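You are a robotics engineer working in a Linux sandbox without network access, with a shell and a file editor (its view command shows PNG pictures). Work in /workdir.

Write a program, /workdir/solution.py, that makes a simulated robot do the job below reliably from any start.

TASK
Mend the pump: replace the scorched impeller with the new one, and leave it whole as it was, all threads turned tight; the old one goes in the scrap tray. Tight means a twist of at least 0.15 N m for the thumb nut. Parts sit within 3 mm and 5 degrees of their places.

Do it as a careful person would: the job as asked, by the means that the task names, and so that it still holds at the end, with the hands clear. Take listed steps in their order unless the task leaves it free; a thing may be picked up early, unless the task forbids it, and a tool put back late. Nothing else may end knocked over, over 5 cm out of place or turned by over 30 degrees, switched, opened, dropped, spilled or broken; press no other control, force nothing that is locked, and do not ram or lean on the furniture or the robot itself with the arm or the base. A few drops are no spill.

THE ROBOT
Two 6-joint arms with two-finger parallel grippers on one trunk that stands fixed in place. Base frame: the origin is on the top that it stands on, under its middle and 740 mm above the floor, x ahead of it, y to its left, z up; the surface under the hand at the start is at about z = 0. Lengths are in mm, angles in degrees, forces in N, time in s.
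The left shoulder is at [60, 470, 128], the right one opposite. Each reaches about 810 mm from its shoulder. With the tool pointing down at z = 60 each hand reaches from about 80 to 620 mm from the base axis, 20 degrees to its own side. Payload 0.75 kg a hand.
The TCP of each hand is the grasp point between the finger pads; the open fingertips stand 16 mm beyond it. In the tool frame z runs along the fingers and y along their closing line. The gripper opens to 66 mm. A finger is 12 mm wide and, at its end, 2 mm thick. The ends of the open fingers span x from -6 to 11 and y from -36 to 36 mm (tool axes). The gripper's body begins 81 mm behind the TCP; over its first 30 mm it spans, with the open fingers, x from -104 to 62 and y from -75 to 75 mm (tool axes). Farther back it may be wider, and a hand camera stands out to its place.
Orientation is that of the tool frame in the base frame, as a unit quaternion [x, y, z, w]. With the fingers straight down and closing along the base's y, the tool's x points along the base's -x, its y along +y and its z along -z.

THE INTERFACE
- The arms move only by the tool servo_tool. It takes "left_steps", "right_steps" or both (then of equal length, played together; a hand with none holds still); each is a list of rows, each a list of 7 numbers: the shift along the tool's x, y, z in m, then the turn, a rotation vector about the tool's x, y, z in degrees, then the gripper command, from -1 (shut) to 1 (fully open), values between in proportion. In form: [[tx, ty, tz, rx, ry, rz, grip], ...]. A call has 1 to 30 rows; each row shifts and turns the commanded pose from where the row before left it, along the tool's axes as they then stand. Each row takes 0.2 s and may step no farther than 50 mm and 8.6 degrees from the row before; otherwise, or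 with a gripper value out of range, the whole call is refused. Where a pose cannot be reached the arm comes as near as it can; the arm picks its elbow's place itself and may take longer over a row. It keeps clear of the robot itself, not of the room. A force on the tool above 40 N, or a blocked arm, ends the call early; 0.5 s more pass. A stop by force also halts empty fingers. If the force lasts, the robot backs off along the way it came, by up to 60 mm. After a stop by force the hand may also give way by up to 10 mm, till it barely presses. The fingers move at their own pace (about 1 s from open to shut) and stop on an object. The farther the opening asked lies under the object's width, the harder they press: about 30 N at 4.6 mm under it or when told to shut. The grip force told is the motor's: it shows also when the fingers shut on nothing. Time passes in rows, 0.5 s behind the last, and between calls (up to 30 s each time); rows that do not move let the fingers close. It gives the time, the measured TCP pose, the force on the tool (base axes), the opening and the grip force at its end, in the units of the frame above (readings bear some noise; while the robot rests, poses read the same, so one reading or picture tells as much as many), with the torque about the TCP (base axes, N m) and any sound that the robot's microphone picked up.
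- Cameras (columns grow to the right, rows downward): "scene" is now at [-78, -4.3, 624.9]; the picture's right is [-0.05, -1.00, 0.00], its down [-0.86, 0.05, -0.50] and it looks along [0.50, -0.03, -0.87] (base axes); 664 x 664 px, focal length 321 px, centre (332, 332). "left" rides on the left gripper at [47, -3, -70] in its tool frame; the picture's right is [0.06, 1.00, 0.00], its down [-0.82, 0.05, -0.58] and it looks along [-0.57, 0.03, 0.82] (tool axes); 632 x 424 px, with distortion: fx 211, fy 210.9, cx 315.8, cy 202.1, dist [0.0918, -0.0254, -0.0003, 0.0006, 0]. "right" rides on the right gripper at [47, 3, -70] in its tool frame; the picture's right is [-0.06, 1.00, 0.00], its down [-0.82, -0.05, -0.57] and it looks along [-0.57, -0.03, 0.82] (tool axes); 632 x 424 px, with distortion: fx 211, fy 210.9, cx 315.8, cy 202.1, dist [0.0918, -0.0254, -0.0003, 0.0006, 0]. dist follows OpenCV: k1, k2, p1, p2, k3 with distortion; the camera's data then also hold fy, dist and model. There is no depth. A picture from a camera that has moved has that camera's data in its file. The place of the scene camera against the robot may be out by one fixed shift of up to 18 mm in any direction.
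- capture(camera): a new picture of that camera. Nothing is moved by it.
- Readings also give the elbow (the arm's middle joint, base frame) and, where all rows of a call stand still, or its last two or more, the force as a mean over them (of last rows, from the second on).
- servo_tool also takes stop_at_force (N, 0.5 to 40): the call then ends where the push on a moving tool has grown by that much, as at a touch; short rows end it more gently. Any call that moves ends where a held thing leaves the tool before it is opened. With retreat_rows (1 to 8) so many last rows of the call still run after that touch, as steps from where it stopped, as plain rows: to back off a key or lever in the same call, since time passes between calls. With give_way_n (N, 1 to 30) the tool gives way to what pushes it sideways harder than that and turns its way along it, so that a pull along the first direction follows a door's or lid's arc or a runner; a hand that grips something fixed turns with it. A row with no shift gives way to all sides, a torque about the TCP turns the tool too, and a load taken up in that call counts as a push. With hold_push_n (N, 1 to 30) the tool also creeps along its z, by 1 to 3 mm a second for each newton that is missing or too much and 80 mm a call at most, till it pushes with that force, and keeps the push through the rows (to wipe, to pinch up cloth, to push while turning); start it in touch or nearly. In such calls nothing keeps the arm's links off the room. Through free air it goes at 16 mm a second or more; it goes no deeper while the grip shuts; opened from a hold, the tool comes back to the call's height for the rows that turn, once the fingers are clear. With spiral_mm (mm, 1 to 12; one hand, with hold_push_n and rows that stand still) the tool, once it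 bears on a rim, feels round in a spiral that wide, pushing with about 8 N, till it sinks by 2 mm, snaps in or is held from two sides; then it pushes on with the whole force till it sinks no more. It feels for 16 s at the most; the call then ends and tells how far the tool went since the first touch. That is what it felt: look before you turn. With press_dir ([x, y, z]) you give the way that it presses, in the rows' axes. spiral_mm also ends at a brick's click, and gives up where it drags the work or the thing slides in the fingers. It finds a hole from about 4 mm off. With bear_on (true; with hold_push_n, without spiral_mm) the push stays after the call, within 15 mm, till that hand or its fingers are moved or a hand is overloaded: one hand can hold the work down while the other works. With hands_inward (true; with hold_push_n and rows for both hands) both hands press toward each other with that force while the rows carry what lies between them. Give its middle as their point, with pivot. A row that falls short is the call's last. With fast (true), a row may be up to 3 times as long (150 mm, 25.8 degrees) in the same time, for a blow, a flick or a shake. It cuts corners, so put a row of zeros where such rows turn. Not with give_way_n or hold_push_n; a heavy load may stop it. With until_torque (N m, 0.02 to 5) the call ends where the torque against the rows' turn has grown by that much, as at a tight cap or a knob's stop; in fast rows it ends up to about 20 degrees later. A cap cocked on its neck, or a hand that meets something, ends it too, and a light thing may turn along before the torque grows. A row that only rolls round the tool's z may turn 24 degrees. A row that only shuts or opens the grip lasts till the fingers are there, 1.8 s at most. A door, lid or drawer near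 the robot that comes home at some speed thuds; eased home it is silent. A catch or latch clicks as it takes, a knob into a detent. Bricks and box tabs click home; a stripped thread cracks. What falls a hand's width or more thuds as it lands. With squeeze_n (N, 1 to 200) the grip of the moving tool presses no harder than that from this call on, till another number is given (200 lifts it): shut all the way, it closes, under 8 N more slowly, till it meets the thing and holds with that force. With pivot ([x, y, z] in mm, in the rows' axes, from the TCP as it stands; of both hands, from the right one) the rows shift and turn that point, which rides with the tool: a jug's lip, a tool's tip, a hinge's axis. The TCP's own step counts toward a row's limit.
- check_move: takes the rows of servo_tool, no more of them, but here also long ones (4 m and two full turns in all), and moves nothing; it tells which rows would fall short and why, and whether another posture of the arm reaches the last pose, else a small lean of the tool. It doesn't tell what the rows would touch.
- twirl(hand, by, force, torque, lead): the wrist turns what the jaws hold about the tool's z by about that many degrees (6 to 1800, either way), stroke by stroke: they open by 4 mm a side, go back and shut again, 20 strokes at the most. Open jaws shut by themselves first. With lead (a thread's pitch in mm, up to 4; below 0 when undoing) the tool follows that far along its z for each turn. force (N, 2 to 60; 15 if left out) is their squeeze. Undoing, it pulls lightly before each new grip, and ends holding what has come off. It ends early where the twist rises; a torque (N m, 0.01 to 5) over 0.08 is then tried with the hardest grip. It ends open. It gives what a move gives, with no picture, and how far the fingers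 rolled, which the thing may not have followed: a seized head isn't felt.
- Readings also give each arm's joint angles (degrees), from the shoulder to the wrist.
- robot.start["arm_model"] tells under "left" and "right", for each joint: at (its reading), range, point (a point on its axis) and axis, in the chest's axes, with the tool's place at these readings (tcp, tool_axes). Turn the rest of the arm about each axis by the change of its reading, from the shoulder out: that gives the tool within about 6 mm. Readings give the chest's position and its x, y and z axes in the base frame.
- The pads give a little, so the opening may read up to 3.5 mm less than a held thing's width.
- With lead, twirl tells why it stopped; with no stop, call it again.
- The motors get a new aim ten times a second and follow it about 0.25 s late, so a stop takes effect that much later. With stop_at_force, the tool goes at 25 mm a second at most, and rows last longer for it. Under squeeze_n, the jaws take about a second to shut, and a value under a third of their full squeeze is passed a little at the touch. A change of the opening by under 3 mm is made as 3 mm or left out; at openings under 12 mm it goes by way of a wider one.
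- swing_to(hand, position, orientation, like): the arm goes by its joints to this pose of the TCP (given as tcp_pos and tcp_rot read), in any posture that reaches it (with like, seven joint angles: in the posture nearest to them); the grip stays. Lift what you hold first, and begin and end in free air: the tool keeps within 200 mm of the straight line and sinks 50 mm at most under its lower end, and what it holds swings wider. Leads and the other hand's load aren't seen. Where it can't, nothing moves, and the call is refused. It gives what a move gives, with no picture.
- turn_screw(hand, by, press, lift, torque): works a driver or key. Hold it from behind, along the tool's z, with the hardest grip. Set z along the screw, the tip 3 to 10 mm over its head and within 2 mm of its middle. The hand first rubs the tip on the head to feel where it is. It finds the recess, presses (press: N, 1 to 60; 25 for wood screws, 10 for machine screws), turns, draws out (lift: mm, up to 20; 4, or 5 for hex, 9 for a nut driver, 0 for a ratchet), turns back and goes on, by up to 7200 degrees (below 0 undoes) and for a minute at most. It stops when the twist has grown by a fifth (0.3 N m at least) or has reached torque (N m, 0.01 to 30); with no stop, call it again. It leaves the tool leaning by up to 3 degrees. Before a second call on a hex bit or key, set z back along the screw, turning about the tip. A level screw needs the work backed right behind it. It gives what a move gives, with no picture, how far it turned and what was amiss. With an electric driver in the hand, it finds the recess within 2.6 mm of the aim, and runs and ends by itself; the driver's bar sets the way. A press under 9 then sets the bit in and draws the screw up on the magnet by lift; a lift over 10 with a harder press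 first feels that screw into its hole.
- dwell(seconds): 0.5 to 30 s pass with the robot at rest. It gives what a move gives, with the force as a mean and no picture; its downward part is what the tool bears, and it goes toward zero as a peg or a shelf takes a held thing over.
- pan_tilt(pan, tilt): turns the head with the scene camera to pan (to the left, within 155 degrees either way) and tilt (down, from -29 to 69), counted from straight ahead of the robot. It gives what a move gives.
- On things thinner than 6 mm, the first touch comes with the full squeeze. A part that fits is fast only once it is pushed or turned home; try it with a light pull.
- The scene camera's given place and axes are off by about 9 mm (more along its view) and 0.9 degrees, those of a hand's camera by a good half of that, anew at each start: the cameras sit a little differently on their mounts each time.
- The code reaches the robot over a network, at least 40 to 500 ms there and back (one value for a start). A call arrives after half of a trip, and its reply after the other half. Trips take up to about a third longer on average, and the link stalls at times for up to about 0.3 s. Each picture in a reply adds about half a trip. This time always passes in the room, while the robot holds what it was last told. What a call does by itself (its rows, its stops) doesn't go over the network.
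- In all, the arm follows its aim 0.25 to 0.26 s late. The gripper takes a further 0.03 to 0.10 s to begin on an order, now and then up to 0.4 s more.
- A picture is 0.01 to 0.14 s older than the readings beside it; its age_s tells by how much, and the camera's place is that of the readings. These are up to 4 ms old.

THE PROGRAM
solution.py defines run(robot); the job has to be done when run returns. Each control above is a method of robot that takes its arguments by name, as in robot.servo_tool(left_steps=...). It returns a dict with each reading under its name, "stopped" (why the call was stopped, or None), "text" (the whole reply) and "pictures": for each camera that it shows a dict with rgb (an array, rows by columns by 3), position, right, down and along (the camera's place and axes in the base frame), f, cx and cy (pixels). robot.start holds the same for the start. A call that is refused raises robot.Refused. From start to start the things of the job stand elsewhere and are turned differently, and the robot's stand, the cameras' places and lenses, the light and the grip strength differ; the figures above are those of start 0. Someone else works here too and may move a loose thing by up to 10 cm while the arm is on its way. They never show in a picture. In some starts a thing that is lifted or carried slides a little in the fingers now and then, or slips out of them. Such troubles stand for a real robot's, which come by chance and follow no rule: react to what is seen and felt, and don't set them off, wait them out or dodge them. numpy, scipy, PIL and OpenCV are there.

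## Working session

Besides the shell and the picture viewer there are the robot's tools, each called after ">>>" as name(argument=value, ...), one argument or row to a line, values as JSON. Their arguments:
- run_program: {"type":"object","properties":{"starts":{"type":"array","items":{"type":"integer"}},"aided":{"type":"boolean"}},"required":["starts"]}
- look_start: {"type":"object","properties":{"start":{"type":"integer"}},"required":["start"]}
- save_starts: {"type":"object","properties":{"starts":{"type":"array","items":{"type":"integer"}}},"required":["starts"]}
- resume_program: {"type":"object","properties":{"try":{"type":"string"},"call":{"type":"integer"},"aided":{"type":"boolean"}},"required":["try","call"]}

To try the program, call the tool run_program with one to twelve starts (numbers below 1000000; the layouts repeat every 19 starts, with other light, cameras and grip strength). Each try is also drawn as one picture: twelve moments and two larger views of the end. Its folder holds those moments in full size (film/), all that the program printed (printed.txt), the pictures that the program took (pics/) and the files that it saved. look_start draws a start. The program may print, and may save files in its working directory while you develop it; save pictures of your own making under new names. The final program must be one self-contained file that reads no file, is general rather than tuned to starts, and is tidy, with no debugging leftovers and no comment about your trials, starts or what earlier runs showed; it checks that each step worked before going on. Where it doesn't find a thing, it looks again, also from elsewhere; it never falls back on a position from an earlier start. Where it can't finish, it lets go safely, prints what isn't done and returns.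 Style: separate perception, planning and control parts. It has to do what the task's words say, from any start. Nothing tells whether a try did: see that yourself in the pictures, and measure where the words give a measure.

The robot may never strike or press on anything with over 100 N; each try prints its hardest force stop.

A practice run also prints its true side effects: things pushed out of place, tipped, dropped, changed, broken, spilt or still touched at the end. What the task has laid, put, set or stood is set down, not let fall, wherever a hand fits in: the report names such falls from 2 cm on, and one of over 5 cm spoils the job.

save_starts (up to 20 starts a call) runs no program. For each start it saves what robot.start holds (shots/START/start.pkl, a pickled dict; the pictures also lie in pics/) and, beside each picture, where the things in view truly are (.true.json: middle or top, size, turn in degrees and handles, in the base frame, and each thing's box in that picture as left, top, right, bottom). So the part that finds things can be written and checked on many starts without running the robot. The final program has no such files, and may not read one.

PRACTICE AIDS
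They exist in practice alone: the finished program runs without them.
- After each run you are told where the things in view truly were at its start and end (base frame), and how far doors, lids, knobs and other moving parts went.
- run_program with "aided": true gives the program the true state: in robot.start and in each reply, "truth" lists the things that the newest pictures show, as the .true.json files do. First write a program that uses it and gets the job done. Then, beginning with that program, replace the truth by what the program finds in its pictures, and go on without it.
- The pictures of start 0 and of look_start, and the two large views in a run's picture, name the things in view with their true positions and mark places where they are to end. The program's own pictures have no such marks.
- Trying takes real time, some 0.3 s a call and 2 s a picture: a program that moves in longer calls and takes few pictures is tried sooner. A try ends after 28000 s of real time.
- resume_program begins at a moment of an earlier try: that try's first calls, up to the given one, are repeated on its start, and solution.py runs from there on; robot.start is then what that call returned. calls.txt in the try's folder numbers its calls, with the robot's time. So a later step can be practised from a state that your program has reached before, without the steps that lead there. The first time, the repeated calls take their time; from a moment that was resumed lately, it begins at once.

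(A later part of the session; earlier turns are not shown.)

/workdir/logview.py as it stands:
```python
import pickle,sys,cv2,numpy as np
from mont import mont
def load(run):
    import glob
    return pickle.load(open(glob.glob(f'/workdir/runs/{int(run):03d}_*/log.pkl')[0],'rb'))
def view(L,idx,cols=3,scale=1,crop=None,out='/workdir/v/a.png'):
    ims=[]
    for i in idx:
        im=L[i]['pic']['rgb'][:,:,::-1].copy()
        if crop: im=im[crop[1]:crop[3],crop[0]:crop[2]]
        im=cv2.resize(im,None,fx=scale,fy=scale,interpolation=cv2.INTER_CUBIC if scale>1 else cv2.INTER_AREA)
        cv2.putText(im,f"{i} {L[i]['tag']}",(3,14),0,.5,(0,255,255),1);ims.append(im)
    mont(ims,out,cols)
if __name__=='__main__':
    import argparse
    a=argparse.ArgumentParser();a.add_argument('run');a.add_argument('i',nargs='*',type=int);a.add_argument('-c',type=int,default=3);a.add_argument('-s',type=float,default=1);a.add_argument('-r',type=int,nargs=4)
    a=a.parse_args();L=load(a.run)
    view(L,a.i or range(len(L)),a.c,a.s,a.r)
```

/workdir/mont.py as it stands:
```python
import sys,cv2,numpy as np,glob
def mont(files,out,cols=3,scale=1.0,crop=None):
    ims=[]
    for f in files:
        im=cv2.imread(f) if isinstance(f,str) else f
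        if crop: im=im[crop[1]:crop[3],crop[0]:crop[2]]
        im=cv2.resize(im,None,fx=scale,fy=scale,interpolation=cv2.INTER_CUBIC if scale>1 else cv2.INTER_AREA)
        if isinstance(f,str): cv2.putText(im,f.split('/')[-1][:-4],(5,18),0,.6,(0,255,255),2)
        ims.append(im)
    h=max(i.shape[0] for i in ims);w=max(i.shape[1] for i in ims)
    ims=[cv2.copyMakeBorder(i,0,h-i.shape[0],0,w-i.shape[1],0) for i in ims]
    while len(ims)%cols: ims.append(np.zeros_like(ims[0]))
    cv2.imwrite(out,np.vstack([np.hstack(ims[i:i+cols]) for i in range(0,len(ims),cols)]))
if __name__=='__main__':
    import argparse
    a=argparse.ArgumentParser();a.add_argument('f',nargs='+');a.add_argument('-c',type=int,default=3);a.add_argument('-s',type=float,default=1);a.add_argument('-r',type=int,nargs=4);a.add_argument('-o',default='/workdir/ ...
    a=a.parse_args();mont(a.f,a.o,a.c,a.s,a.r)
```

>>> run_program(
  starts=[0],
  aided=true,
)

```text
start 0: the program ran to its end; ended at 129 s after 32 calls; force stops 0; side effects: pump housing is still touched; picture: runs/011_start0/film.png
truly, at the start (base frame, mm): pump housing middle [273.0, 20.0, 113.0], turned -90.0 degrees; new impeller middle [230.0, 237.0, 20.0], turned 24.0 degrees; thumb nut middle [327.0, 20.0, 118.0], turned -90.0 degrees; thumb nut middle [259.0, 64.0, 118.0], turned -90.0 degrees; thumb nut middle [259.0, -23.0, 118.0], turned -90.0 degrees; scorched impeller middle [279.0, 20.0, 98.0], turned -90.0 degrees; pump scrap top [281.0, -195.0, 15.0], turned -90.0 degrees; pump motor middle [280.0, 20.0, 67.0], turned -90.0 degrees; scrap tray middle [281.0, -195.0, 25.0], turned -90.0 degrees; pump job board middle [341.0, 20.0, 17.0], turned -90.0 degrees; pump leaflet middle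 [611.0, -250.0, 133.0], turned -90.0 degrees
truly, at the end (base frame, mm): pump housing middle [273.0, 18.0, 114.0], turned -90.0 degrees; new impeller middle [230.0, 237.0, 20.0], turned 24.0 degrees; thumb nut middle [327.0, 18.0, 119.0], turned -90.0 degrees; thumb nut middle [259.0, 61.0, 122.0], turned -93.0 degrees; thumb nut middle [259.0, -26.0, 118.0], turned -90.0 degrees; pump scrap top [281.0, -195.0, 15.0], turned -90.0 degrees; pump motor middle [280.0, 19.0, 68.0], turned -90.0 degrees; pump job board middle [341.0, 20.0, 17.0], turned -90.0 degrees; scrap tray middle [281.0, -195.0, 25.0], turned -90.0 degrees; pump leaflet middle [611.0, -250.0, 133.0], turned -90.0 degrees
ace True [ 0.04 -0.04  0.34  0.2   0.02  0.19]
fix 0.88 265 [ 0.64  0.07 -0.19 -0.07 -0.05  0.05]
place True [-0.07 -0.35  0.57 -0.07 -0.   -0.12]
fix 0.83 238 [0.5  0.08 0.05 0.01 0.03 0.13]
    thumb nut [327.0, 20.0, 118.0] -90.0 0;    thumb nut [259.0, 64.0, 118.0] -90.0 0;    thumb nut [259.0, -23.0, 118.0] -90.0 0;    pump motor [280.0, 20.0, 67.0] -90.0 0;
twirl {'hand': 'left', 'by': -360, 'lead': -1.0, 'force': 20} moved [-0.34  0.19  1.43  0.54  0.06 -1.58] gap 35.0 [ 0.   1.9 -0.5] ['t: 55.2', 'fingers rolled: -360.0', 'strokes: 4']
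fix 0.72 182 [ 0.   -0.08  0.07 -0.04  0.06 -0.06]
    thumb nut [327.0, 20.0, 118.0] -90.0 0;    thumb nut [259.0, 64.0, 119.0] -90.0 0;    thumb nut [259.0, -23.0, 118.0] -90.0 0;    pump motor [280.0, 20.0, 67.0] -90.0 0;
[  0.09  -0.17 117.62]
twirl {'hand': 'left', 'by': -360, 'lead': -1.0, 'force': 20} moved [ 1.34 -0.19  1.55  0.09 -0.14 -1.53] gap 35.0 [-0.8  0.4  0.8] ['t: 88.9', 'fingers rolled: -360.0', 'strokes: 4']
fix 0.75 192 [-0.25  0.11 -0.08  0.04  0.01  0.04]
    thumb nut [327.0, 20.0, 118.0] -90.0 0;    thumb nut [259.0, 64.0, 120.0] -91.0 0;    thumb nut [259.0, -23.0, 118.0] -90.0 0;    pump motor [280.0, 20.0, 67.0] -90.0 0;
[  1.18  -0.24 119.09]
twirl {'hand': 'left', 'by': -360, 'lead': -1.0, 'force': 20} moved [ 0.07  5.88 -5.44  1.28  0.57  7.74] gap 52.2 [-3.2 12.7  6.1] ['t: 129.2', 'fingers rolled: -360.0', 'strokes: 4']
fix 0.75 181 [-0.07  2.4  -1.49 -1.07 -0.14 -0.11]
    thumb nut [327.0, 18.0, 119.0] -90.0 1;    thumb nut [259.0, 61.0, 122.0] -93.0 1;    thumb nut [259.0, -26.0, 118.0] -90.0 1;    pump motor [280.0, 19.0, 68.0] -90.0 1;
[  1.17   8.04 112.17]
t: 129.2
left_tcp_pos: [260.3, 65.6, 128.3]
left_tcp_rot: [-0.046, 0.999, 0.018, 0.012]
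left_wrist_force: [-3.2, 12.7, 6.1]
left_mean force: [-3.03, 11.39, 6.51]
left_torque: [-0.33, -0.08, 0.07]
left_finger_gap: 52.2
left_grip_force: 0.0
left_joint angles: [64.6, 20.7, 0.0, 80.7, -2.1, 79.9, 70.1]
left_elbow: [130.1, 324.1, 387.0]
right_tcp_pos: [271.8, -335.9, 254.0]
right_tcp_rot: [0.002, 1.0, 0.01, 0.005]
right_wrist_force: [-0.1, -0.5, -0.3]
right_mean force: [-0.08, -0.09, 0.07]
right_torque: [-0.02, 0.0, -0.01]
right_finger_gap: 65.9
right_grip_force: 0.2
right_joint angles: [31.8, -21.0, 0.0, 106.3, 0.6, 93.6, 32.0]
right_elbow: [16.1, -497.1, 429.1]
chest position: [-0.1, -0.1, 127.9]
chest axes: [[1.0, 0.0, 0.0001], [0.0, 1.0, 0.0], [-0.0001, 0.0, 1.0]]
head pan, tilt: [-3.0, 60.0]
fingers rolled: -360.0
strokes: 4
```

```bash
cd /workdir; head -14 runs/011_start0/printed.txt; python3 logview.py 11 5 6 7 8 9 -c 3 -s 2 -r 190 40 450 260
```

```text
mount left 1.0 [ 2.39 -5.08 -9.35 -0.35  0.15 -0.35]
fix 0.83 391 [ 0.59  4.09  1.85 -0.3   2.   -1.08]
fix 0.88 268 [-0.09 -0.58 -0.78  0.06  0.01  0.34]
place True [ 0.04 -0.04  0.34  0.2   0.02  0.19]
fix 0.88 265 [ 0.64  0.07 -0.19 -0.07 -0.05  0.05]
place True [-0.07 -0.35  0.57 -0.07 -0.   -0.12]
fix 0.83 238 [0.5  0.08 0.05 0.01 0.03 0.13]
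    thumb nut [327.0, 20.0, 118.0] -90.0 0;    thumb nut [259.0, 64.0, 118.0] -90.0 0;    thumb nut [259.0, -23.0, 118.0] -90.0 0;    pump motor [280.0, 20.0, 67.0] -90.0 0;
twirl {'hand': 'left', 'by': -360, 'lead': -1.0, 'force': 20} moved [-0.34  0.19  1.43  0.54  0.06 -1.58] gap 35.0 [ 0.   1.9 -0.5] ['t: 55.2', 'fingers rolled: -360.0', 'strokes: 4']
fix 0.72 182 [ 0.   -0.08  0.07 -0.04  0.06 -0.06]
    thumb nut [327.0, 20.0, 118.0] -90.0 0;    thumb nut [259.0, 64.0, 119.0] -90.0 0;    thumb nut [259.0, -23.0, 118.0] -90.0 0;    pump motor [280.0, 20.0, 67.0] -90.0 0;
[  0.09  -0.17 117.62]
twirl {'hand': 'left', 'by': -360, 'lead': -1.0, 'force': 20} moved [ 1.34 -0.19  1.55  0.09 -0.14 -1.53] gap 35.0 [-0.8  0.4  0.8] ['t: 88.9', 'fingers rolled: -360.0', 'strokes: 4']
fix 0.75 192 [-0.25  0.11 -0.08  0.04  0.01  0.04]
```

View /workdir/v/a.png

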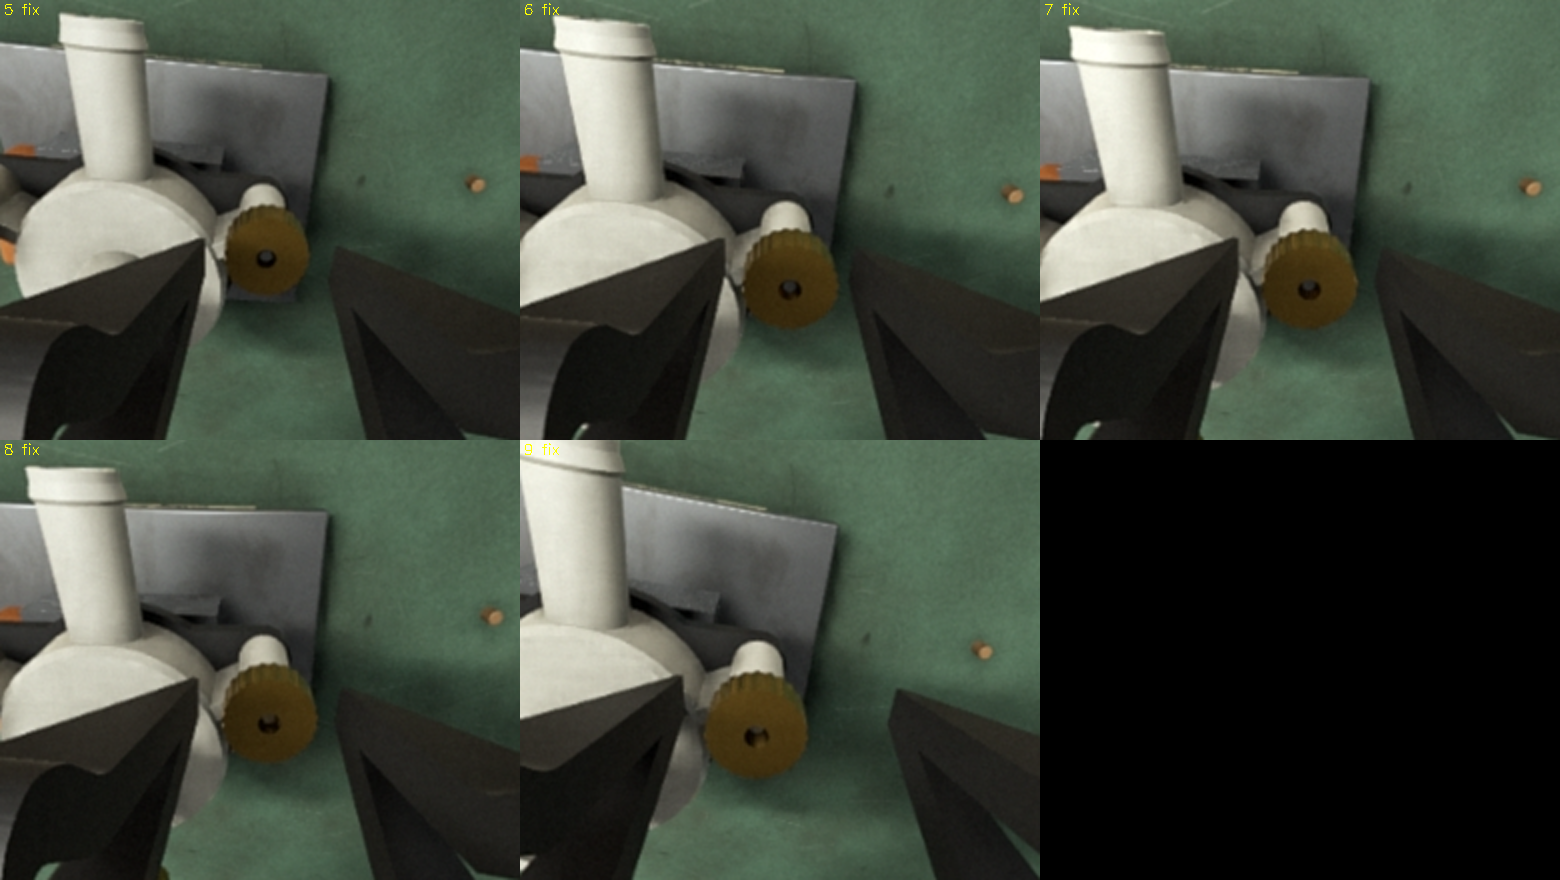

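```bash
cd /workdir && ls && cat build.sh && cat kin.py arm.py
```

```text
F.pkl
G.pkl
X6.pkl
arm.py
base.py
build.sh
dev.py
exp1.py
exp2.py
exp3.py
exp4.py
exp5.py
exp6.py
exp7.py
exp8.py
fit1.py
fit2.py
fit3.py
fit4.py
fit5.py
fit6.py
hand.py
kin.py
logview.py
models.py
mont.py
pics
plot.py
plot2.py
pm.py
poses6.pkl
runs
shots
solution.py
start0
v
vis.py
#!/bin/bash
cat "$@" | grep -vE '^from (kin|vis|arm|models|hand) import' > /workdir/solution.py
import numpy as np
from scipy.spatial.transform import Rotation as Rot
def rot(v): return Rot.from_rotvec(v).as_matrix()
def rotvec(R): return Rot.from_matrix(R).as_rotvec()
def make(R,p):
    T=np.eye(4);T[:3,:3]=R;T[:3,3]=p;return T
def inv(T): return make(T[:3,:3].T,-T[:3,:3].T@T[:3,3])
def pose(r,h): return make(Rot.from_quat(r[h+'_tcp_rot']).as_matrix(),r[h+'_tcp_pos'])
DOWN=np.diag([-1.,1,-1])
def Rz(a): return rot([0,0,np.radians(a)])
J6=[0,1,3,4,5,6]
class Kin:
    def __init__(s,start,h):
        m=start['arm_model'][h]
        c=np.array(start['chest position'])
        s.at=np.radians(np.array(m['at'])[J6]); s.rng=np.radians(np.array(m['range'])[J6])
        s.pt=np.array(m['point'])[J6]+c; a=np.array(m['axis'])[J6]; s.ax=a/np.linalg.norm(a,axis=1)[:,None]
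        s.T0=make(Rot.from_matrix(np.array(m['tool_axes']).T).as_matrix(),np.array(m['tcp'])+c)
    def fk(s,q,jac=False):
        T=np.eye(4);A=[];P=[]
        for a,p,d in zip(s.ax,s.pt,q-s.at):
            A.append(T[:3,:3]@a);P.append(T[:3,:3]@p+T[:3,3])
            R=rot(a*d);T=T@make(R,p-R@p)
        T=T@s.T0
        if not jac: return T
        A=np.array(A);P=np.array(P)
        return T,np.vstack([np.cross(A,T[:3,3]-P).T,A.T])
    def ik(s,T,q):
        q=q.copy()
        for i in range(40):
            F,J=s.fk(q,True)
            e=np.r_[T[:3,3]-F[:3,3],rotvec(T[:3,:3]@F[:3,:3].T)]
            W=np.array([1,1,1,200,200,200.])
            Jw=J*W[:,None]
            d=np.linalg.solve(Jw.T@Jw+np.eye(6)*1,Jw.T@(e*W))
            q+=d*min(1,.3/max(1e-9,abs(d).max()))
            if abs(d).max()<1e-7:break
        return q
def joints(r,h): return np.radians(np.array(r[h+'_joint angles'])[J6])
def fused(k,r,h):
    q0=joints(r,h);M=pose(r,h);F,J=k.fk(q0,True)
    e=np.r_[M[:3,3]-F[:3,3],rotvec(M[:3,:3]@F[:3,:3].T)]
    w=1/np.array([.05,.05,.05,6e-4,6e-4,6e-4])**2
    return q0+np.linalg.solve(J.T@(J*w[:,None])+np.eye(6)/np.radians(.035)**2,J.T@(w*e))
from kin import *
import itertools

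def shifted(T, d):
    return make(T[:3, :3], T[:3, 3] + d)

def between(A, B, step, turn):
    """Poses on the straight way from A to B, at most step mm and turn degrees apart."""
    r, d = rotvec(A[:3, :3].T @ B[:3, :3]), B[:3, 3] - A[:3, 3]
    n = int(np.ceil(max(np.linalg.norm(d) / step, np.degrees(np.linalg.norm(r)) / turn, 1)))
    return [make(A[:3, :3] @ rot(r * i / n), A[:3, 3] + d * i / n) for i in range(1, n + 1)]

def offset(A, B):
    """From pose A to pose B: shift in mm and turn in degrees, in the outer frame's axes."""
    return np.r_[B[:3, 3] - A[:3, 3], np.degrees(rotvec(B[:3, :3] @ A[:3, :3].T))]

class Servo:
    SLACK = np.radians([.18, 1.0, .42, .13, .18, .15])
    SAG = np.radians([0, -.65, .2, 0, -.1, 0])
    JITTER = np.radians([.08, .15, .18, .1, .13, .12])
    SUBSETS = [np.array(s, bool) for s in itertools.product((0, 1), repeat=6)]

    def __init__(self, robot, side):
        self.robot, self.side = robot, side
        self.kin = Kin(robot.start, side)
        self.note(robot.start)
        self.aim, self.bias, self.gap_order = self.read, self.SAG.copy(), 66.
        self.calls = 0

    def note(self, reply):
        self.reply = reply
        self.q = fused(self.kin, reply, self.side)
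        self.read = self.kin.fk(self.q)
        self.gap = reply[self.side + '_finger_gap']
        self.force = np.array(reply[self.side + '_wrist_force'])

    def play(self, poses, **options):
        grip = round(float(np.clip(self.gap_order / 33 - 1, -1, 1)), 3)
        rows, aim = [], self.aim
        for T in poses:
            for P in between(aim, T, 45, 8):
                D = inv(aim) @ P
                shift, turn = np.round(D[:3, 3], 1), np.round(np.degrees(rotvec(D[:3, :3])), 2)
                aim = aim @ make(rot(np.radians(turn)), shift)
                rows.append(([*map(float, np.round(shift / 1000, 4)), *map(float, turn), grip], aim))
        for i in range(0, len(rows), 30):
            part = rows[i:i + 30]
            self.note(self.robot.servo_tool(**{self.side + '_steps': [r for r, _ in part]}, **options))
            self.aim = part[-1][1]; self.calls += 1
            if self.reply['stopped']:
                print('stopped', self.reply['stopped'])
                self.resync()
                return False
        return True

    def resync(self):
        self.aim, self.bias = self.read, self.SAG.copy()

    def follow(self, path, learn=.3, **options):
        """Runs through these joint angles, each joint's aim led by its slack."""
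        q0, aims, lead = self.q, [], np.zeros(6)
        way = [q0, *path]
        for i in range(1, len(way)):
            ahead = way[min(i + 1, len(way) - 1)] - way[i - 1]
            lead = np.where(abs(ahead) > 2e-4, np.sign(ahead), lead)
            if i == 1 and len(path) > 1:
                aims.append(self.kin.fk(q0 + self.bias + .8 * lead * self.SLACK))
            aims.append(self.kin.fk(way[i] + self.bias + lead * self.SLACK))
        done = self.play(aims, **options)
        if done:
            self.bias = self.bias + learn * np.clip(path[-1] - self.q, -.03, .03)
        return done

    def move(self, T, step=25, turn=7, **options):
        path, q = [], self.q
        for P in between(self.read, T, step, turn):
            q = self.kin.ik(P, q)
            path.append(q)
        return self.follow(path, **options)

    def settle(self, T, tol=(.4, .4, .8, .5, .5, .7), tries=14):
        """Nudges the joints that help most until the tool is within tol of T."""
        tol = np.array(tol, float)
        for _ in range(tries):
            e = offset(self.read, T) / tol
            if max(np.hypot(e[0], e[1]), *abs(e[2:])) < 1:
                return True
            J = self.kin.fk(self.q, True)[1] * ([1, 1, 1, *[180 / np.pi] * 3] / tol)[:, None]
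            best = None
            for s in self.SUBSETS[1:]:
                dq = np.zeros(6)
                dq[s] = np.linalg.lstsq(J[:, s], e, rcond=None)[0]
                cost = ((e - J @ dq) ** 2).sum() + .3 * ((J * self.JITTER)[:, s] ** 2).sum()
                if best is None or cost < best[0]:
                    best = cost, dq
            dq = best[1]
            q = self.q
            self.play([self.kin.fk(q + dq + self.bias + np.sign(dq) * self.SLACK * .8)])
            self.bias = self.bias + .5 * np.clip(q + dq - self.q, -.02, .02)
        return False
```

```bash
cd /workdir && cat vis.py models.py hand.py exp8.py
```

```text
import cv2
import numpy as np
from kin import *

def apply(T, P):
    return np.asarray(P) @ T[:3, :3].T + T[:3, 3]

def unit(v):
    v = np.asarray(v, float)
    return v / np.linalg.norm(v, axis=-1, keepdims=True)

class View:
    """A picture with its lens. Points are given in the camera's frame."""
    def __init__(self, pic):
        self.rgb = pic['rgb']
        self.img = cv2.GaussianBlur(self.rgb.astype(np.float32), (0, 0), 0.6)
        self.f = np.array([pic['f'], pic.get('fy', pic['f'])])
        self.c = np.array([pic['cx'], pic['cy']])
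        self.dist = np.array(pic.get('dist', np.zeros(5)), float)
        axes = np.column_stack([pic['right'], pic['down'], pic['along']])
        self.told = make(Rot.from_matrix(axes).as_matrix(), pic['position'])
        self.hidden = np.zeros(self.rgb.shape[:2], bool)

    def project(self, P):
        P = np.asarray(P, float)
        z = np.maximum(P[..., 2], 1.0)
        x, y = np.clip(P[..., 0] / z, -1.9, 1.9), np.clip(P[..., 1] / z, -1.9, 1.9)
        k1, k2, p1, p2, k3 = self.dist
        r2 = x * x + y * y
        s = np.minimum(r2, 3.2)
        k = 1 + s * (k1 + s * (k2 + s * k3))
        u = x * k + 2 * p1 * x * y + p2 * (r2 + 2 * x * x)
        v = y * k + p1 * (r2 + 2 * y * y) + 2 * p2 * x * y
        return np.stack([u, v], -1) * self.f + self.c

    def rays(self, uv):
        K = np.array([[self.f[0], 0, self.c[0]], [0, self.f[1], self.c[1]], [0, 0, 1]])
        xy = cv2.undistortPoints(np.asarray(uv, float).reshape(-1, 1, 2), K, self.dist)[:, 0]
        return unit(np.column_stack([xy, np.ones(len(xy))]))

    def shows(self, uv, margin=3):
        h, w = self.hidden.shape
        inside = (uv[:, 0] > margin) & (uv[:, 0] < w - 1 - margin) & (uv[:, 1] > margin) & (uv[:, 1] < h - 1 - margin)
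        ij = np.where(inside[:, None], np.rint(uv), 0).astype(int)
        return inside & ~self.hidden[ij[:, 1], ij[:, 0]]

    def sample(self, uv, img=None):
        uv = np.asarray(uv, np.float32)
        return cv2.remap(self.img if img is None else img, uv[..., 0], uv[..., 1], cv2.INTER_LINEAR, borderMode=cv2.BORDER_REPLICATE)

class Shape:
    """A rigid thing: convex solids, which hide what lies behind, and the edges to look for."""
    def __init__(self):
        self.cylinders, self.prisms, self.flanks = [], [], []
        self.points, self.tangents, self.tags = np.zeros((0, 3)), np.zeros((0, 3)), []

    def _add(self, P, D, tag):
        self.points, self.tangents = np.vstack([self.points, P]), np.vstack([self.tangents, D])
        self.tags += [tag] * len(P)

    def ring(self, centre, radius, frame=np.eye(4), n=None, tag=''):
        n = n or int(max(14, min(60, 3.5 * radius)))
        a = np.linspace(0, 2 * np.pi, n, endpoint=False)
        P = np.column_stack([np.cos(a), np.sin(a), 0 * a]) * radius + centre
        self._add(apply(frame, P), np.column_stack([-np.sin(a), np.cos(a), 0 * a]) @ frame[:3, :3].T, tag)

    def line(self, a, b, n, tag=''):
        a, b = np.array(a, float), np.array(b, float)
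        self._add(a + np.outer((np.arange(n) + .5) / n, b - a), np.tile(unit(b - a), (n, 1)), tag)

    def cylinder(self, xy, radius, z0, z1, edges='', frame=np.eye(4), n=None, m=6, tag=''):
        frame = frame @ make(np.eye(3), [*xy, 0])
        self.cylinders.append((inv(frame), radius, z0, z1))
        if 't' in edges: self.ring([0, 0, z1], radius, frame, n, tag + 't')
        if 'b' in edges: self.ring([0, 0, z0], radius, frame, n, tag + 'b')
        if 's' in edges: self.flanks.append((frame, radius, z0 + (z1 - z0) * (np.arange(m) + 1) / (m + 1), tag + 's'))

    def prism(self, corners, z0, z1, edges='', n=20, tag=''):
        """The corners run counter-clockwise."""
        a = np.array(corners, float); b = np.roll(a, -1, 0)
        normals = unit(np.column_stack([b[:, 1] - a[:, 1], a[:, 0] - b[:, 0], 0 * a[:, 0]]))
        N = np.vstack([normals, [0, 0, 1], [0, 0, -1]])
        self.prisms.append((N, np.r_[(normals[:, :2] * a).sum(1), z1, -z0]))
        for p, q in zip(a, b):
            if 't' in edges: self.line([*p, z1], [*q, z1], n, tag + 't')
            if 'b' in edges: self.line([*p, z0], [*q, z0], n, tag + 'b')

    def join(self, other, T=np.eye(4), edges=True):
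        self.cylinders += [(F @ inv(T), *rest) for F, *rest in other.cylinders]
        self.prisms += [(N @ T[:3, :3].T, d + N @ T[:3, :3].T @ T[:3, 3]) for N, d in other.prisms]
        if edges:
            self.flanks += [(T @ F, *rest) for F, *rest in other.flanks]
            self.points = np.vstack([self.points, apply(T, other.points)])
            self.tangents = np.vstack([self.tangents, other.tangents @ T[:3, :3].T])
            self.tags += other.tags
        return self

    def hides(self, P, eye, skin=0.25):
        out = np.zeros(len(P), bool)
        for F, radius, z0, z1 in self.cylinders:
            p = apply(F, P); d = apply(F, eye) - p + 1e-9
            a, b = (d[:, :2] ** 2).sum(1), (p[:, :2] * d[:, :2]).sum(1)
            disc = b * b - a * ((p[:, :2] ** 2).sum(1) - (radius - skin) ** 2)
            root = np.sqrt(np.maximum(disc, 0))
            s0, s1 = (z0 + skin - p[:, 2]) / d[:, 2], (z1 - skin - p[:, 2]) / d[:, 2]
            near = np.maximum(np.maximum((-b - root) / a, np.minimum(s0, s1)), 0)
            far = np.minimum(np.minimum((-b + root) / a, np.maximum(s0, s1)), 1)
            out |= (disc > 0) & (near < far)
        for N, d in self.prisms:
            room, rate = d - skin - P @ N.T, (eye - P) @ N.T + 1e-9
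            s = room / rate
            out |= np.maximum(np.where(rate < 0, s, 0).max(1), 0) < np.minimum(np.where(rate > 0, s, 1).min(1), 1)
        return out

    def all_edges(self, eye):
        P, D, tags = [self.points], [self.tangents], list(self.tags)
        for F, radius, heights, tag in self.flanks:
            e = apply(inv(F), eye)
            spread = np.arccos(min(1, radius / max(np.hypot(*e[:2]), 1e-6)))
            for a in np.arctan2(e[1], e[0]) + np.array([spread, -spread]):
                P.append(apply(F, np.column_stack([0 * heights + radius * np.cos(a), 0 * heights + radius * np.sin(a), heights])))
                D.append(np.tile(F[:3, 2], (len(heights), 1))); tags += [tag] * len(heights)
        return np.vstack(P), np.vstack(D), np.array(tags)

def outline(view, shape, T):
    """The shape's edge points in sight, for the shape at T in the camera's frame."""
    eye = inv(T)[:3, 3]
    P, D, tags = shape.all_edges(eye)
    uv = view.project(apply(T, P))
    along = view.project(apply(T, P + .1 * D)) - uv
    length = np.linalg.norm(along, axis=1)
    keep = view.shows(uv) & ~shape.hides(P, eye) & (length > 0.02) & (apply(T, P)[:, 2] > 10)
    along = along[keep] / length[keep, None]
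    return P[keep], uv[keep], np.column_stack([-along[:, 1], along[:, 0]]), np.flatnonzero(keep)

def edge_profiles(view, uv, normal, reach, step=0.5):
    """How sharply the colour changes across each edge, at offsets along its normal."""
    s = np.arange(-reach - 1, reach + 1.01, step)
    along = np.column_stack([normal[:, 1], -normal[:, 0]])
    base = uv[:, None] + s[None, :, None] * normal[:, None]
    strip = sum(view.sample(base + k * along[:, None]) for k in (-1, 0, 1)) / 3
    k = int(round(.5 / step)) or 1
    return s[k:-k], np.linalg.norm(strip[:, 2 * k:] - strip[:, :-2 * k], axis=2) / (2 * k * step)

def edge_candidates(view, uv, normal, reach, count=3, floor=5.0):
    s, g = edge_profiles(view, uv, normal, reach)
    lo, mid, hi = g[:, :-2], g[:, 1:-1], g[:, 2:]
    peak = np.where((mid >= lo) & (mid > hi) & (mid > floor), mid, 0)
    offset = s[1:-1] + .25 * (lo - hi) / np.minimum(lo - 2 * mid + hi, -1e-6)
    best = np.argsort(-peak, 1)[:, :count]
    strength = np.take_along_axis(peak, best, 1)
    return np.where(strength > 0, np.take_along_axis(offset, best, 1), 1e3), strength

def nudge(T, x, centre):
    """T shifted by x[:3] and turned by x[3:] about centre, all in its own frame."""
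    R = rot(x[3:])
    return T @ make(R, centre - R @ centre + x[:3])

class Fit:
    pass

def fit_shape(view, shape, T, reaches=(6, 3, 2), prior=None, centre=None):
    return fit_views([(view, shape, np.eye(4))], T, reaches, prior, centre)

def fit_views(sights, T, reaches=(6, 3, 2), prior=None, centre=None):
    """Lays the shape's edges on the pictures'. sights: (view, shape, camera from T's frame).
    prior: (pose, six spreads in mm and degrees)."""
    centre = np.zeros(3) if centre is None else np.asarray(centre, float)
    T0, spread = prior or (T, [30, 30, 30, 20, 20, 20])
    stiff = 1 / (np.array(spread, float) * [1, 1, 1, *[np.pi / 180] * 3]) ** 2
    out = Fit(); out.pose, out.share, out.count, out.spread = T, 0., 0, np.full(6, 99.)
    for reach in reaches:
        seen = [(view, A, *outline(view, shape, A @ T)) for view, shape, A in sights]
        seen = [s for s in seen if len(s[2])]
        if sum(len(s[2]) for s in seen) < 8: return out
        uv, normal = (np.vstack([s[k] for s in seen]) for k in (3, 4))
        offset, strength = map(np.vstack, zip(*[edge_candidates(s[0], s[3], s[4], reach) for s in seen]))
        def across(T):
            return ((np.vstack([view.project(apply(A @ T, P)) for view, A, P, *_ in seen]) - uv) * normal).sum(1)
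        weight = strength / (strength + 15)
        rows = np.arange(len(uv))
        J = np.column_stack([across(nudge(T, d, centre)) / d.sum() for d in np.diag([.05] * 3 + [1e-3] * 3)])
        for width in np.geomspace(reach * .6, max(.45, reach * .15), 6):
            gap = offset - across(T)[:, None]
            score = weight / (1 + (gap / width) ** 2) ** 2
            pick = score.argmax(1)
            miss, w = gap[rows, pick], score[rows, pick] / width ** 2
            D = inv(T) @ T0
            pull = np.r_[apply(D, centre) - centre, rotvec(D[:3, :3])]
            H = J.T @ (J * w[:, None]) + np.diag(stiff)
            T = nudge(T, np.linalg.solve(H, J.T @ (w * miss) + stiff * pull), centre)
    out.pose, out.count, out.share = T, int((abs(miss) < .8).sum()), float((abs(miss) < .8).mean())
    out.spread = np.sqrt(np.diag(np.linalg.inv(H))) * [1, 1, 1, *[180 / np.pi] * 3]
    out.seen, out.target, out.normal, out.miss, out.w = seen, uv + offset[rows, pick][:, None] * normal, normal, miss, w
    return out

def edge_maps(view, bins=8):
    """For each direction, how well an edge with that normal passes near each pixel (0 to 1)."""
    if not hasattr(view, 'maps'):
        gx, gy = (cv2.Sobel(view.img, cv2.CV_32F, *d, scale=1 / 8) for d in ((1, 0), (0, 1)))
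        xx, yy, xy = (gx * gx).sum(2), (gy * gy).sum(2), (gx * gy).sum(2)
        strength, angle = np.sqrt(xx + yy), np.arctan2(2 * xy, xx - yy)
        strength = strength ** 2 / (strength ** 2 + 100)
        view.maps = []
        for k in range(bins):
            m = (strength * np.maximum(np.cos(angle - 2 * np.pi * k / bins), 0) ** 2).astype(np.float32)
            m = cv2.GaussianBlur(cv2.dilate(m, np.ones((2, 2), np.uint8)), (0, 0), 1.0)
            view.maps.append(m - .7 * cv2.blur(m, (15, 15)))
    return view.maps

def slide_search(view, shape, poses, radius, centre, keep=4):
    """Slides the outline of each pose over the picture; gives the best poses found."""
    maps = [np.pad(m, radius) for m in edge_maps(view)]
    found = []
    for T in poses:
        _, uv, normal, _ = outline(view, shape, T)
        if len(uv) < 8: continue
        bins = np.rint(np.arctan2(normal[:, 1], normal[:, 0]) / np.pi * len(maps)).astype(int) % len(maps)
        score = np.zeros((2 * radius + 1,) * 2, np.float32)
        for (u, v), k in zip(np.rint(uv).astype(int), bins):
            score += maps[k][v:v + 2 * radius + 1, u:u + 2 * radius + 1]
        dv, du = np.unravel_index(score.argmax(), score.shape)
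        c = apply(T, centre)
        ray = view.rays(view.project(c) + [du - radius, dv - radius])[0]
        found.append((score.max() / (len(uv) + 10), make(T[:3, :3], T[:3, 3] + ray * c[2] / ray[2] - c)))
    return [T for _, T in sorted(found, key=lambda f: -f[0])[:keep]]
from vis import *
STUDS = [48 * np.array([np.cos(a), np.sin(a), 0]) for a in np.radians([0, 115, -115])]
TIP = 16.

def at(x, y, z, yaw=0.):
    return make(Rz(yaw), [x, y, z])

def finger_shape(gap):
    s = Shape()
    for k in (1, -1):
        y = k * gap / 2
        s.line([8.42, y - k * .1, TIP], [-1.34, y - k * .1, TIP], 6)
        s.line([8.42, y + k * 2.06, TIP], [13.76, y + k * 13.14, -10], 20)
        s.line([-1.34, y - k * .1, TIP], [-17.82, y + k * 4.56, -30], 30)
    return s

def mask_fingers(view, camera_from_tool, gap):
    mask = np.zeros(view.hidden.shape, np.uint8)
    for k in (1, -1):
        corners = np.array([[8.42, 2.06, TIP], [8.42, -.1, TIP], [-1.34, -.1, TIP], [-17.82, 4.56, -30], [13.76, 13.14, -10]])
        uv = view.project(apply(camera_from_tool, (corners + [0, gap / 2, 0]) * [1, k, 1]))
        far = [uv[2] + 600 * unit(uv[3] - uv[2]), uv[0] + 600 * unit(uv[4] - uv[0])]
        cv2.fillPoly(mask, [np.rint(np.vstack([uv[:3], far])).astype(np.int32)], 1)
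    view.hidden = cv2.dilate(mask, np.ones((5, 5), np.uint8)) > 0

def nut_shape():
    s = Shape()
    s.cylinder([0, 0], 11.3, 3.5, 14, 'tbs', n=36, m=3)
    s.cylinder([0, 0], 7, 0, 3.5)
    s.ring([0, 0, 14], 2.7, n=12)
    return s

def housing_shape():
    s = Shape()
    for p in STUDS:
        s.cylinder(p[:2], 7.4, 85, 111, 's')
    s.cylinder([0, 0], 31.1, 85, 111.2, 'ts', n=60)
    s.cylinder([0, 0], 12.6, 111, 136, 's')
    s.cylinder([0, 0], 13.05, 136, 141.1, 't', n=36)
    s.ring([0, 0, 141.1], 9.72, n=30)
    F = make(rot([0, -np.pi / 2, 0]), [0, 0, 97.7])
    s.cylinder([0, 0], 9.47, 26, 62, 's', F, m=14)
    s.cylinder([0, 0], 10, 62, 68, '', F)
    return s

def motor_shape():
    s = Shape()
    s.prism([[-54.6, -69.4], [54.6, -69.4], [54.6, 69.4], [-54.6, 69.4]], 11, 24.3, 't', n=30)
    a, b, c = (p[:2] for p in STUDS)
    s.prism([a + [5, -6], a + [5, 6], b + [1, 7], b + [-7, 0], c + [-7, 0], c + [1, -7]], 80, 85)
    s.prism([[-24, -30], [24, -30], [24, 30], [-24, 30]], 20, 55)
    s.prism([[-20, -60], [20, -60], [20, -28], [-20, -28]], 20, 58)
    return s

def pump_shape(nuts=(0, 1, 2), housing=True):
    s = motor_shape()
    if housing: s.join(housing_shape())
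    for i in nuts: s.join(nut_shape(), at(*STUDS[i][:2], 111))
    return s
from arm import *
from models import *
import pickle
LOG = []
class Hand(Servo):
    def __init__(self, robot, side):
        super().__init__(robot, side)
        self.told = inv(self.read) @ View(robot.start['pictures'][side]).told
        self.mount, self.E = self.told, np.eye(4)
    @property
    def pose(self): return self.E @ self.read
    @property
    def camera(self): return self.pose @ self.mount
    def look(self, tag='', mask=True):
        q = self.robot.capture(camera=self.side)
        view = View(q['pictures'][self.side])
        if mask: mask_fingers(view, inv(self.mount), self.gap)
        LOG.append(dict(h=self.side, tag=tag, r={k: v for k, v in self.reply.items() if k != 'pictures'}, pic=q['pictures'][self.side], truth=q.get('truth'), E=self.E, mount=self.mount, read=self.read, q=self.q, gap=self.gap))
        self.truth = q.get('truth')
        return view
    def grip(self, gap, **k):
        self.gap_order = gap
        self.play([self.aim], **k)
    def calibrate(self):
        sights = []
        for gap in (14, 40, 66):
            self.grip(gap); self.grip(gap)
            sights.append((self.look('cal', False), finger_shape(self.gap), np.eye(4)))
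        T0, c = inv(self.told), np.array([0, 0, 10.])
        ray = unit(apply(T0, c))
        seeds = slide_search(*sights[-1][:2], [shifted(T0, ray * d) for d in np.arange(-16, 21, 2.)], 35, c, 4)
        f = max((fit_views(sights, T, (4, 3, 2), (T0, [6, 6, 6, .4, .4, .4]), self.told[:3, 3]) for T in seeds), key=lambda f: f.share)
        self.mount = inv(f.pose); print('mount', self.side, f.share, offset(self.told, self.mount))
    def fix(self, shape, W, wide=False, tag='fix'):
        view = self.look(tag); T = inv(self.camera) @ W; c = np.array([0, 0, 110.])
        ray = unit(apply(T, c))
        seeds = slide_search(view, shape, [shifted(T, ray * d) @ at(0, 0, 0, a) for d in range(-24, 25, 8) for a in (-8, -4, 0, 4, 8)], 40, c, 4) if wide else [T]
        f = max((fit_shape(view, shape, S, (6, 4, 2, 1.5), centre=c) for S in seeds), key=lambda f: f.share)
        old = self.pose
        if f.share > .5: self.E = W @ inv(f.pose) @ inv(self.mount) @ inv(self.read)
        LOG[-1]['E'] = self.E
        print('fix', round(f.share, 2), f.count, offset(old, self.pose))
        return f
    def go(self, T, **k): return self.move(inv(self.E) @ T, **k)
    def place(self, T, **k):
        ok = self.settle(inv(self.E) @ T, **k); print('place', ok, offset(T, self.pose)); return ok
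    def call(self, name, **k):
        before = self.pose
        self.note(getattr(self.robot, name)(**k)); self.resync()
        t = self.reply['text']
        print(name, k, 'moved', offset(before, self.pose), 'gap', self.gap, self.force, [l for l in t.split('\n') if not l.startswith(('left', 'right', 'chest', 'head'))])
    def tell(self, *names):
        for t in self.robot.capture(camera='scene').get('truth', []):
            if any(n in t['name'] for n in names): print('   ', t['name'], t['centre'], t['yaw'], t['tilt'], end=';')
        print()
def save(): pickle.dump(LOG, open('log.pkl', 'wb'))
np.set_printoptions(precision=2, suppress=True, linewidth=190)
def run(robot):
    try: main(robot)
    finally: save()
def main(robot):
    L,R=Hand(robot,'left'),Hand(robot,'right')
    R.move(make(DOWN,[280,-330,250]))
    L.move(make(DOWN,[330,200,150]));L.calibrate()
    W=at(279.3,20.2,0);sh=pump_shape()
    L.go(make(DOWN,[280,100,200]));L.go(make(DOWN,[280,20,195]));L.fix(sh,W,True)
    p=apply(W,STUDS[1])
    def over(z): return make(Rz(0)@DOWN,p+[0,0,z+TIP])
    L.grip(32)
    L.go(over(150));L.fix(sh,W);L.go(over(132),step=5);L.place(over(132));L.fix(sh,W)
    L.go(over(116),step=3);L.place(over(115.5));L.fix(sh,W)
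    L.tell('nut','motor')
    for i in range(3):
        L.call('twirl',hand='left',by=-360,lead=-1.0,force=20);L.fix(pump_shape((0,2)),W);L.tell('nut','motor');print(L.pose[:3,3]-over(0)[:3,3])
    print(L.reply['text'])
```

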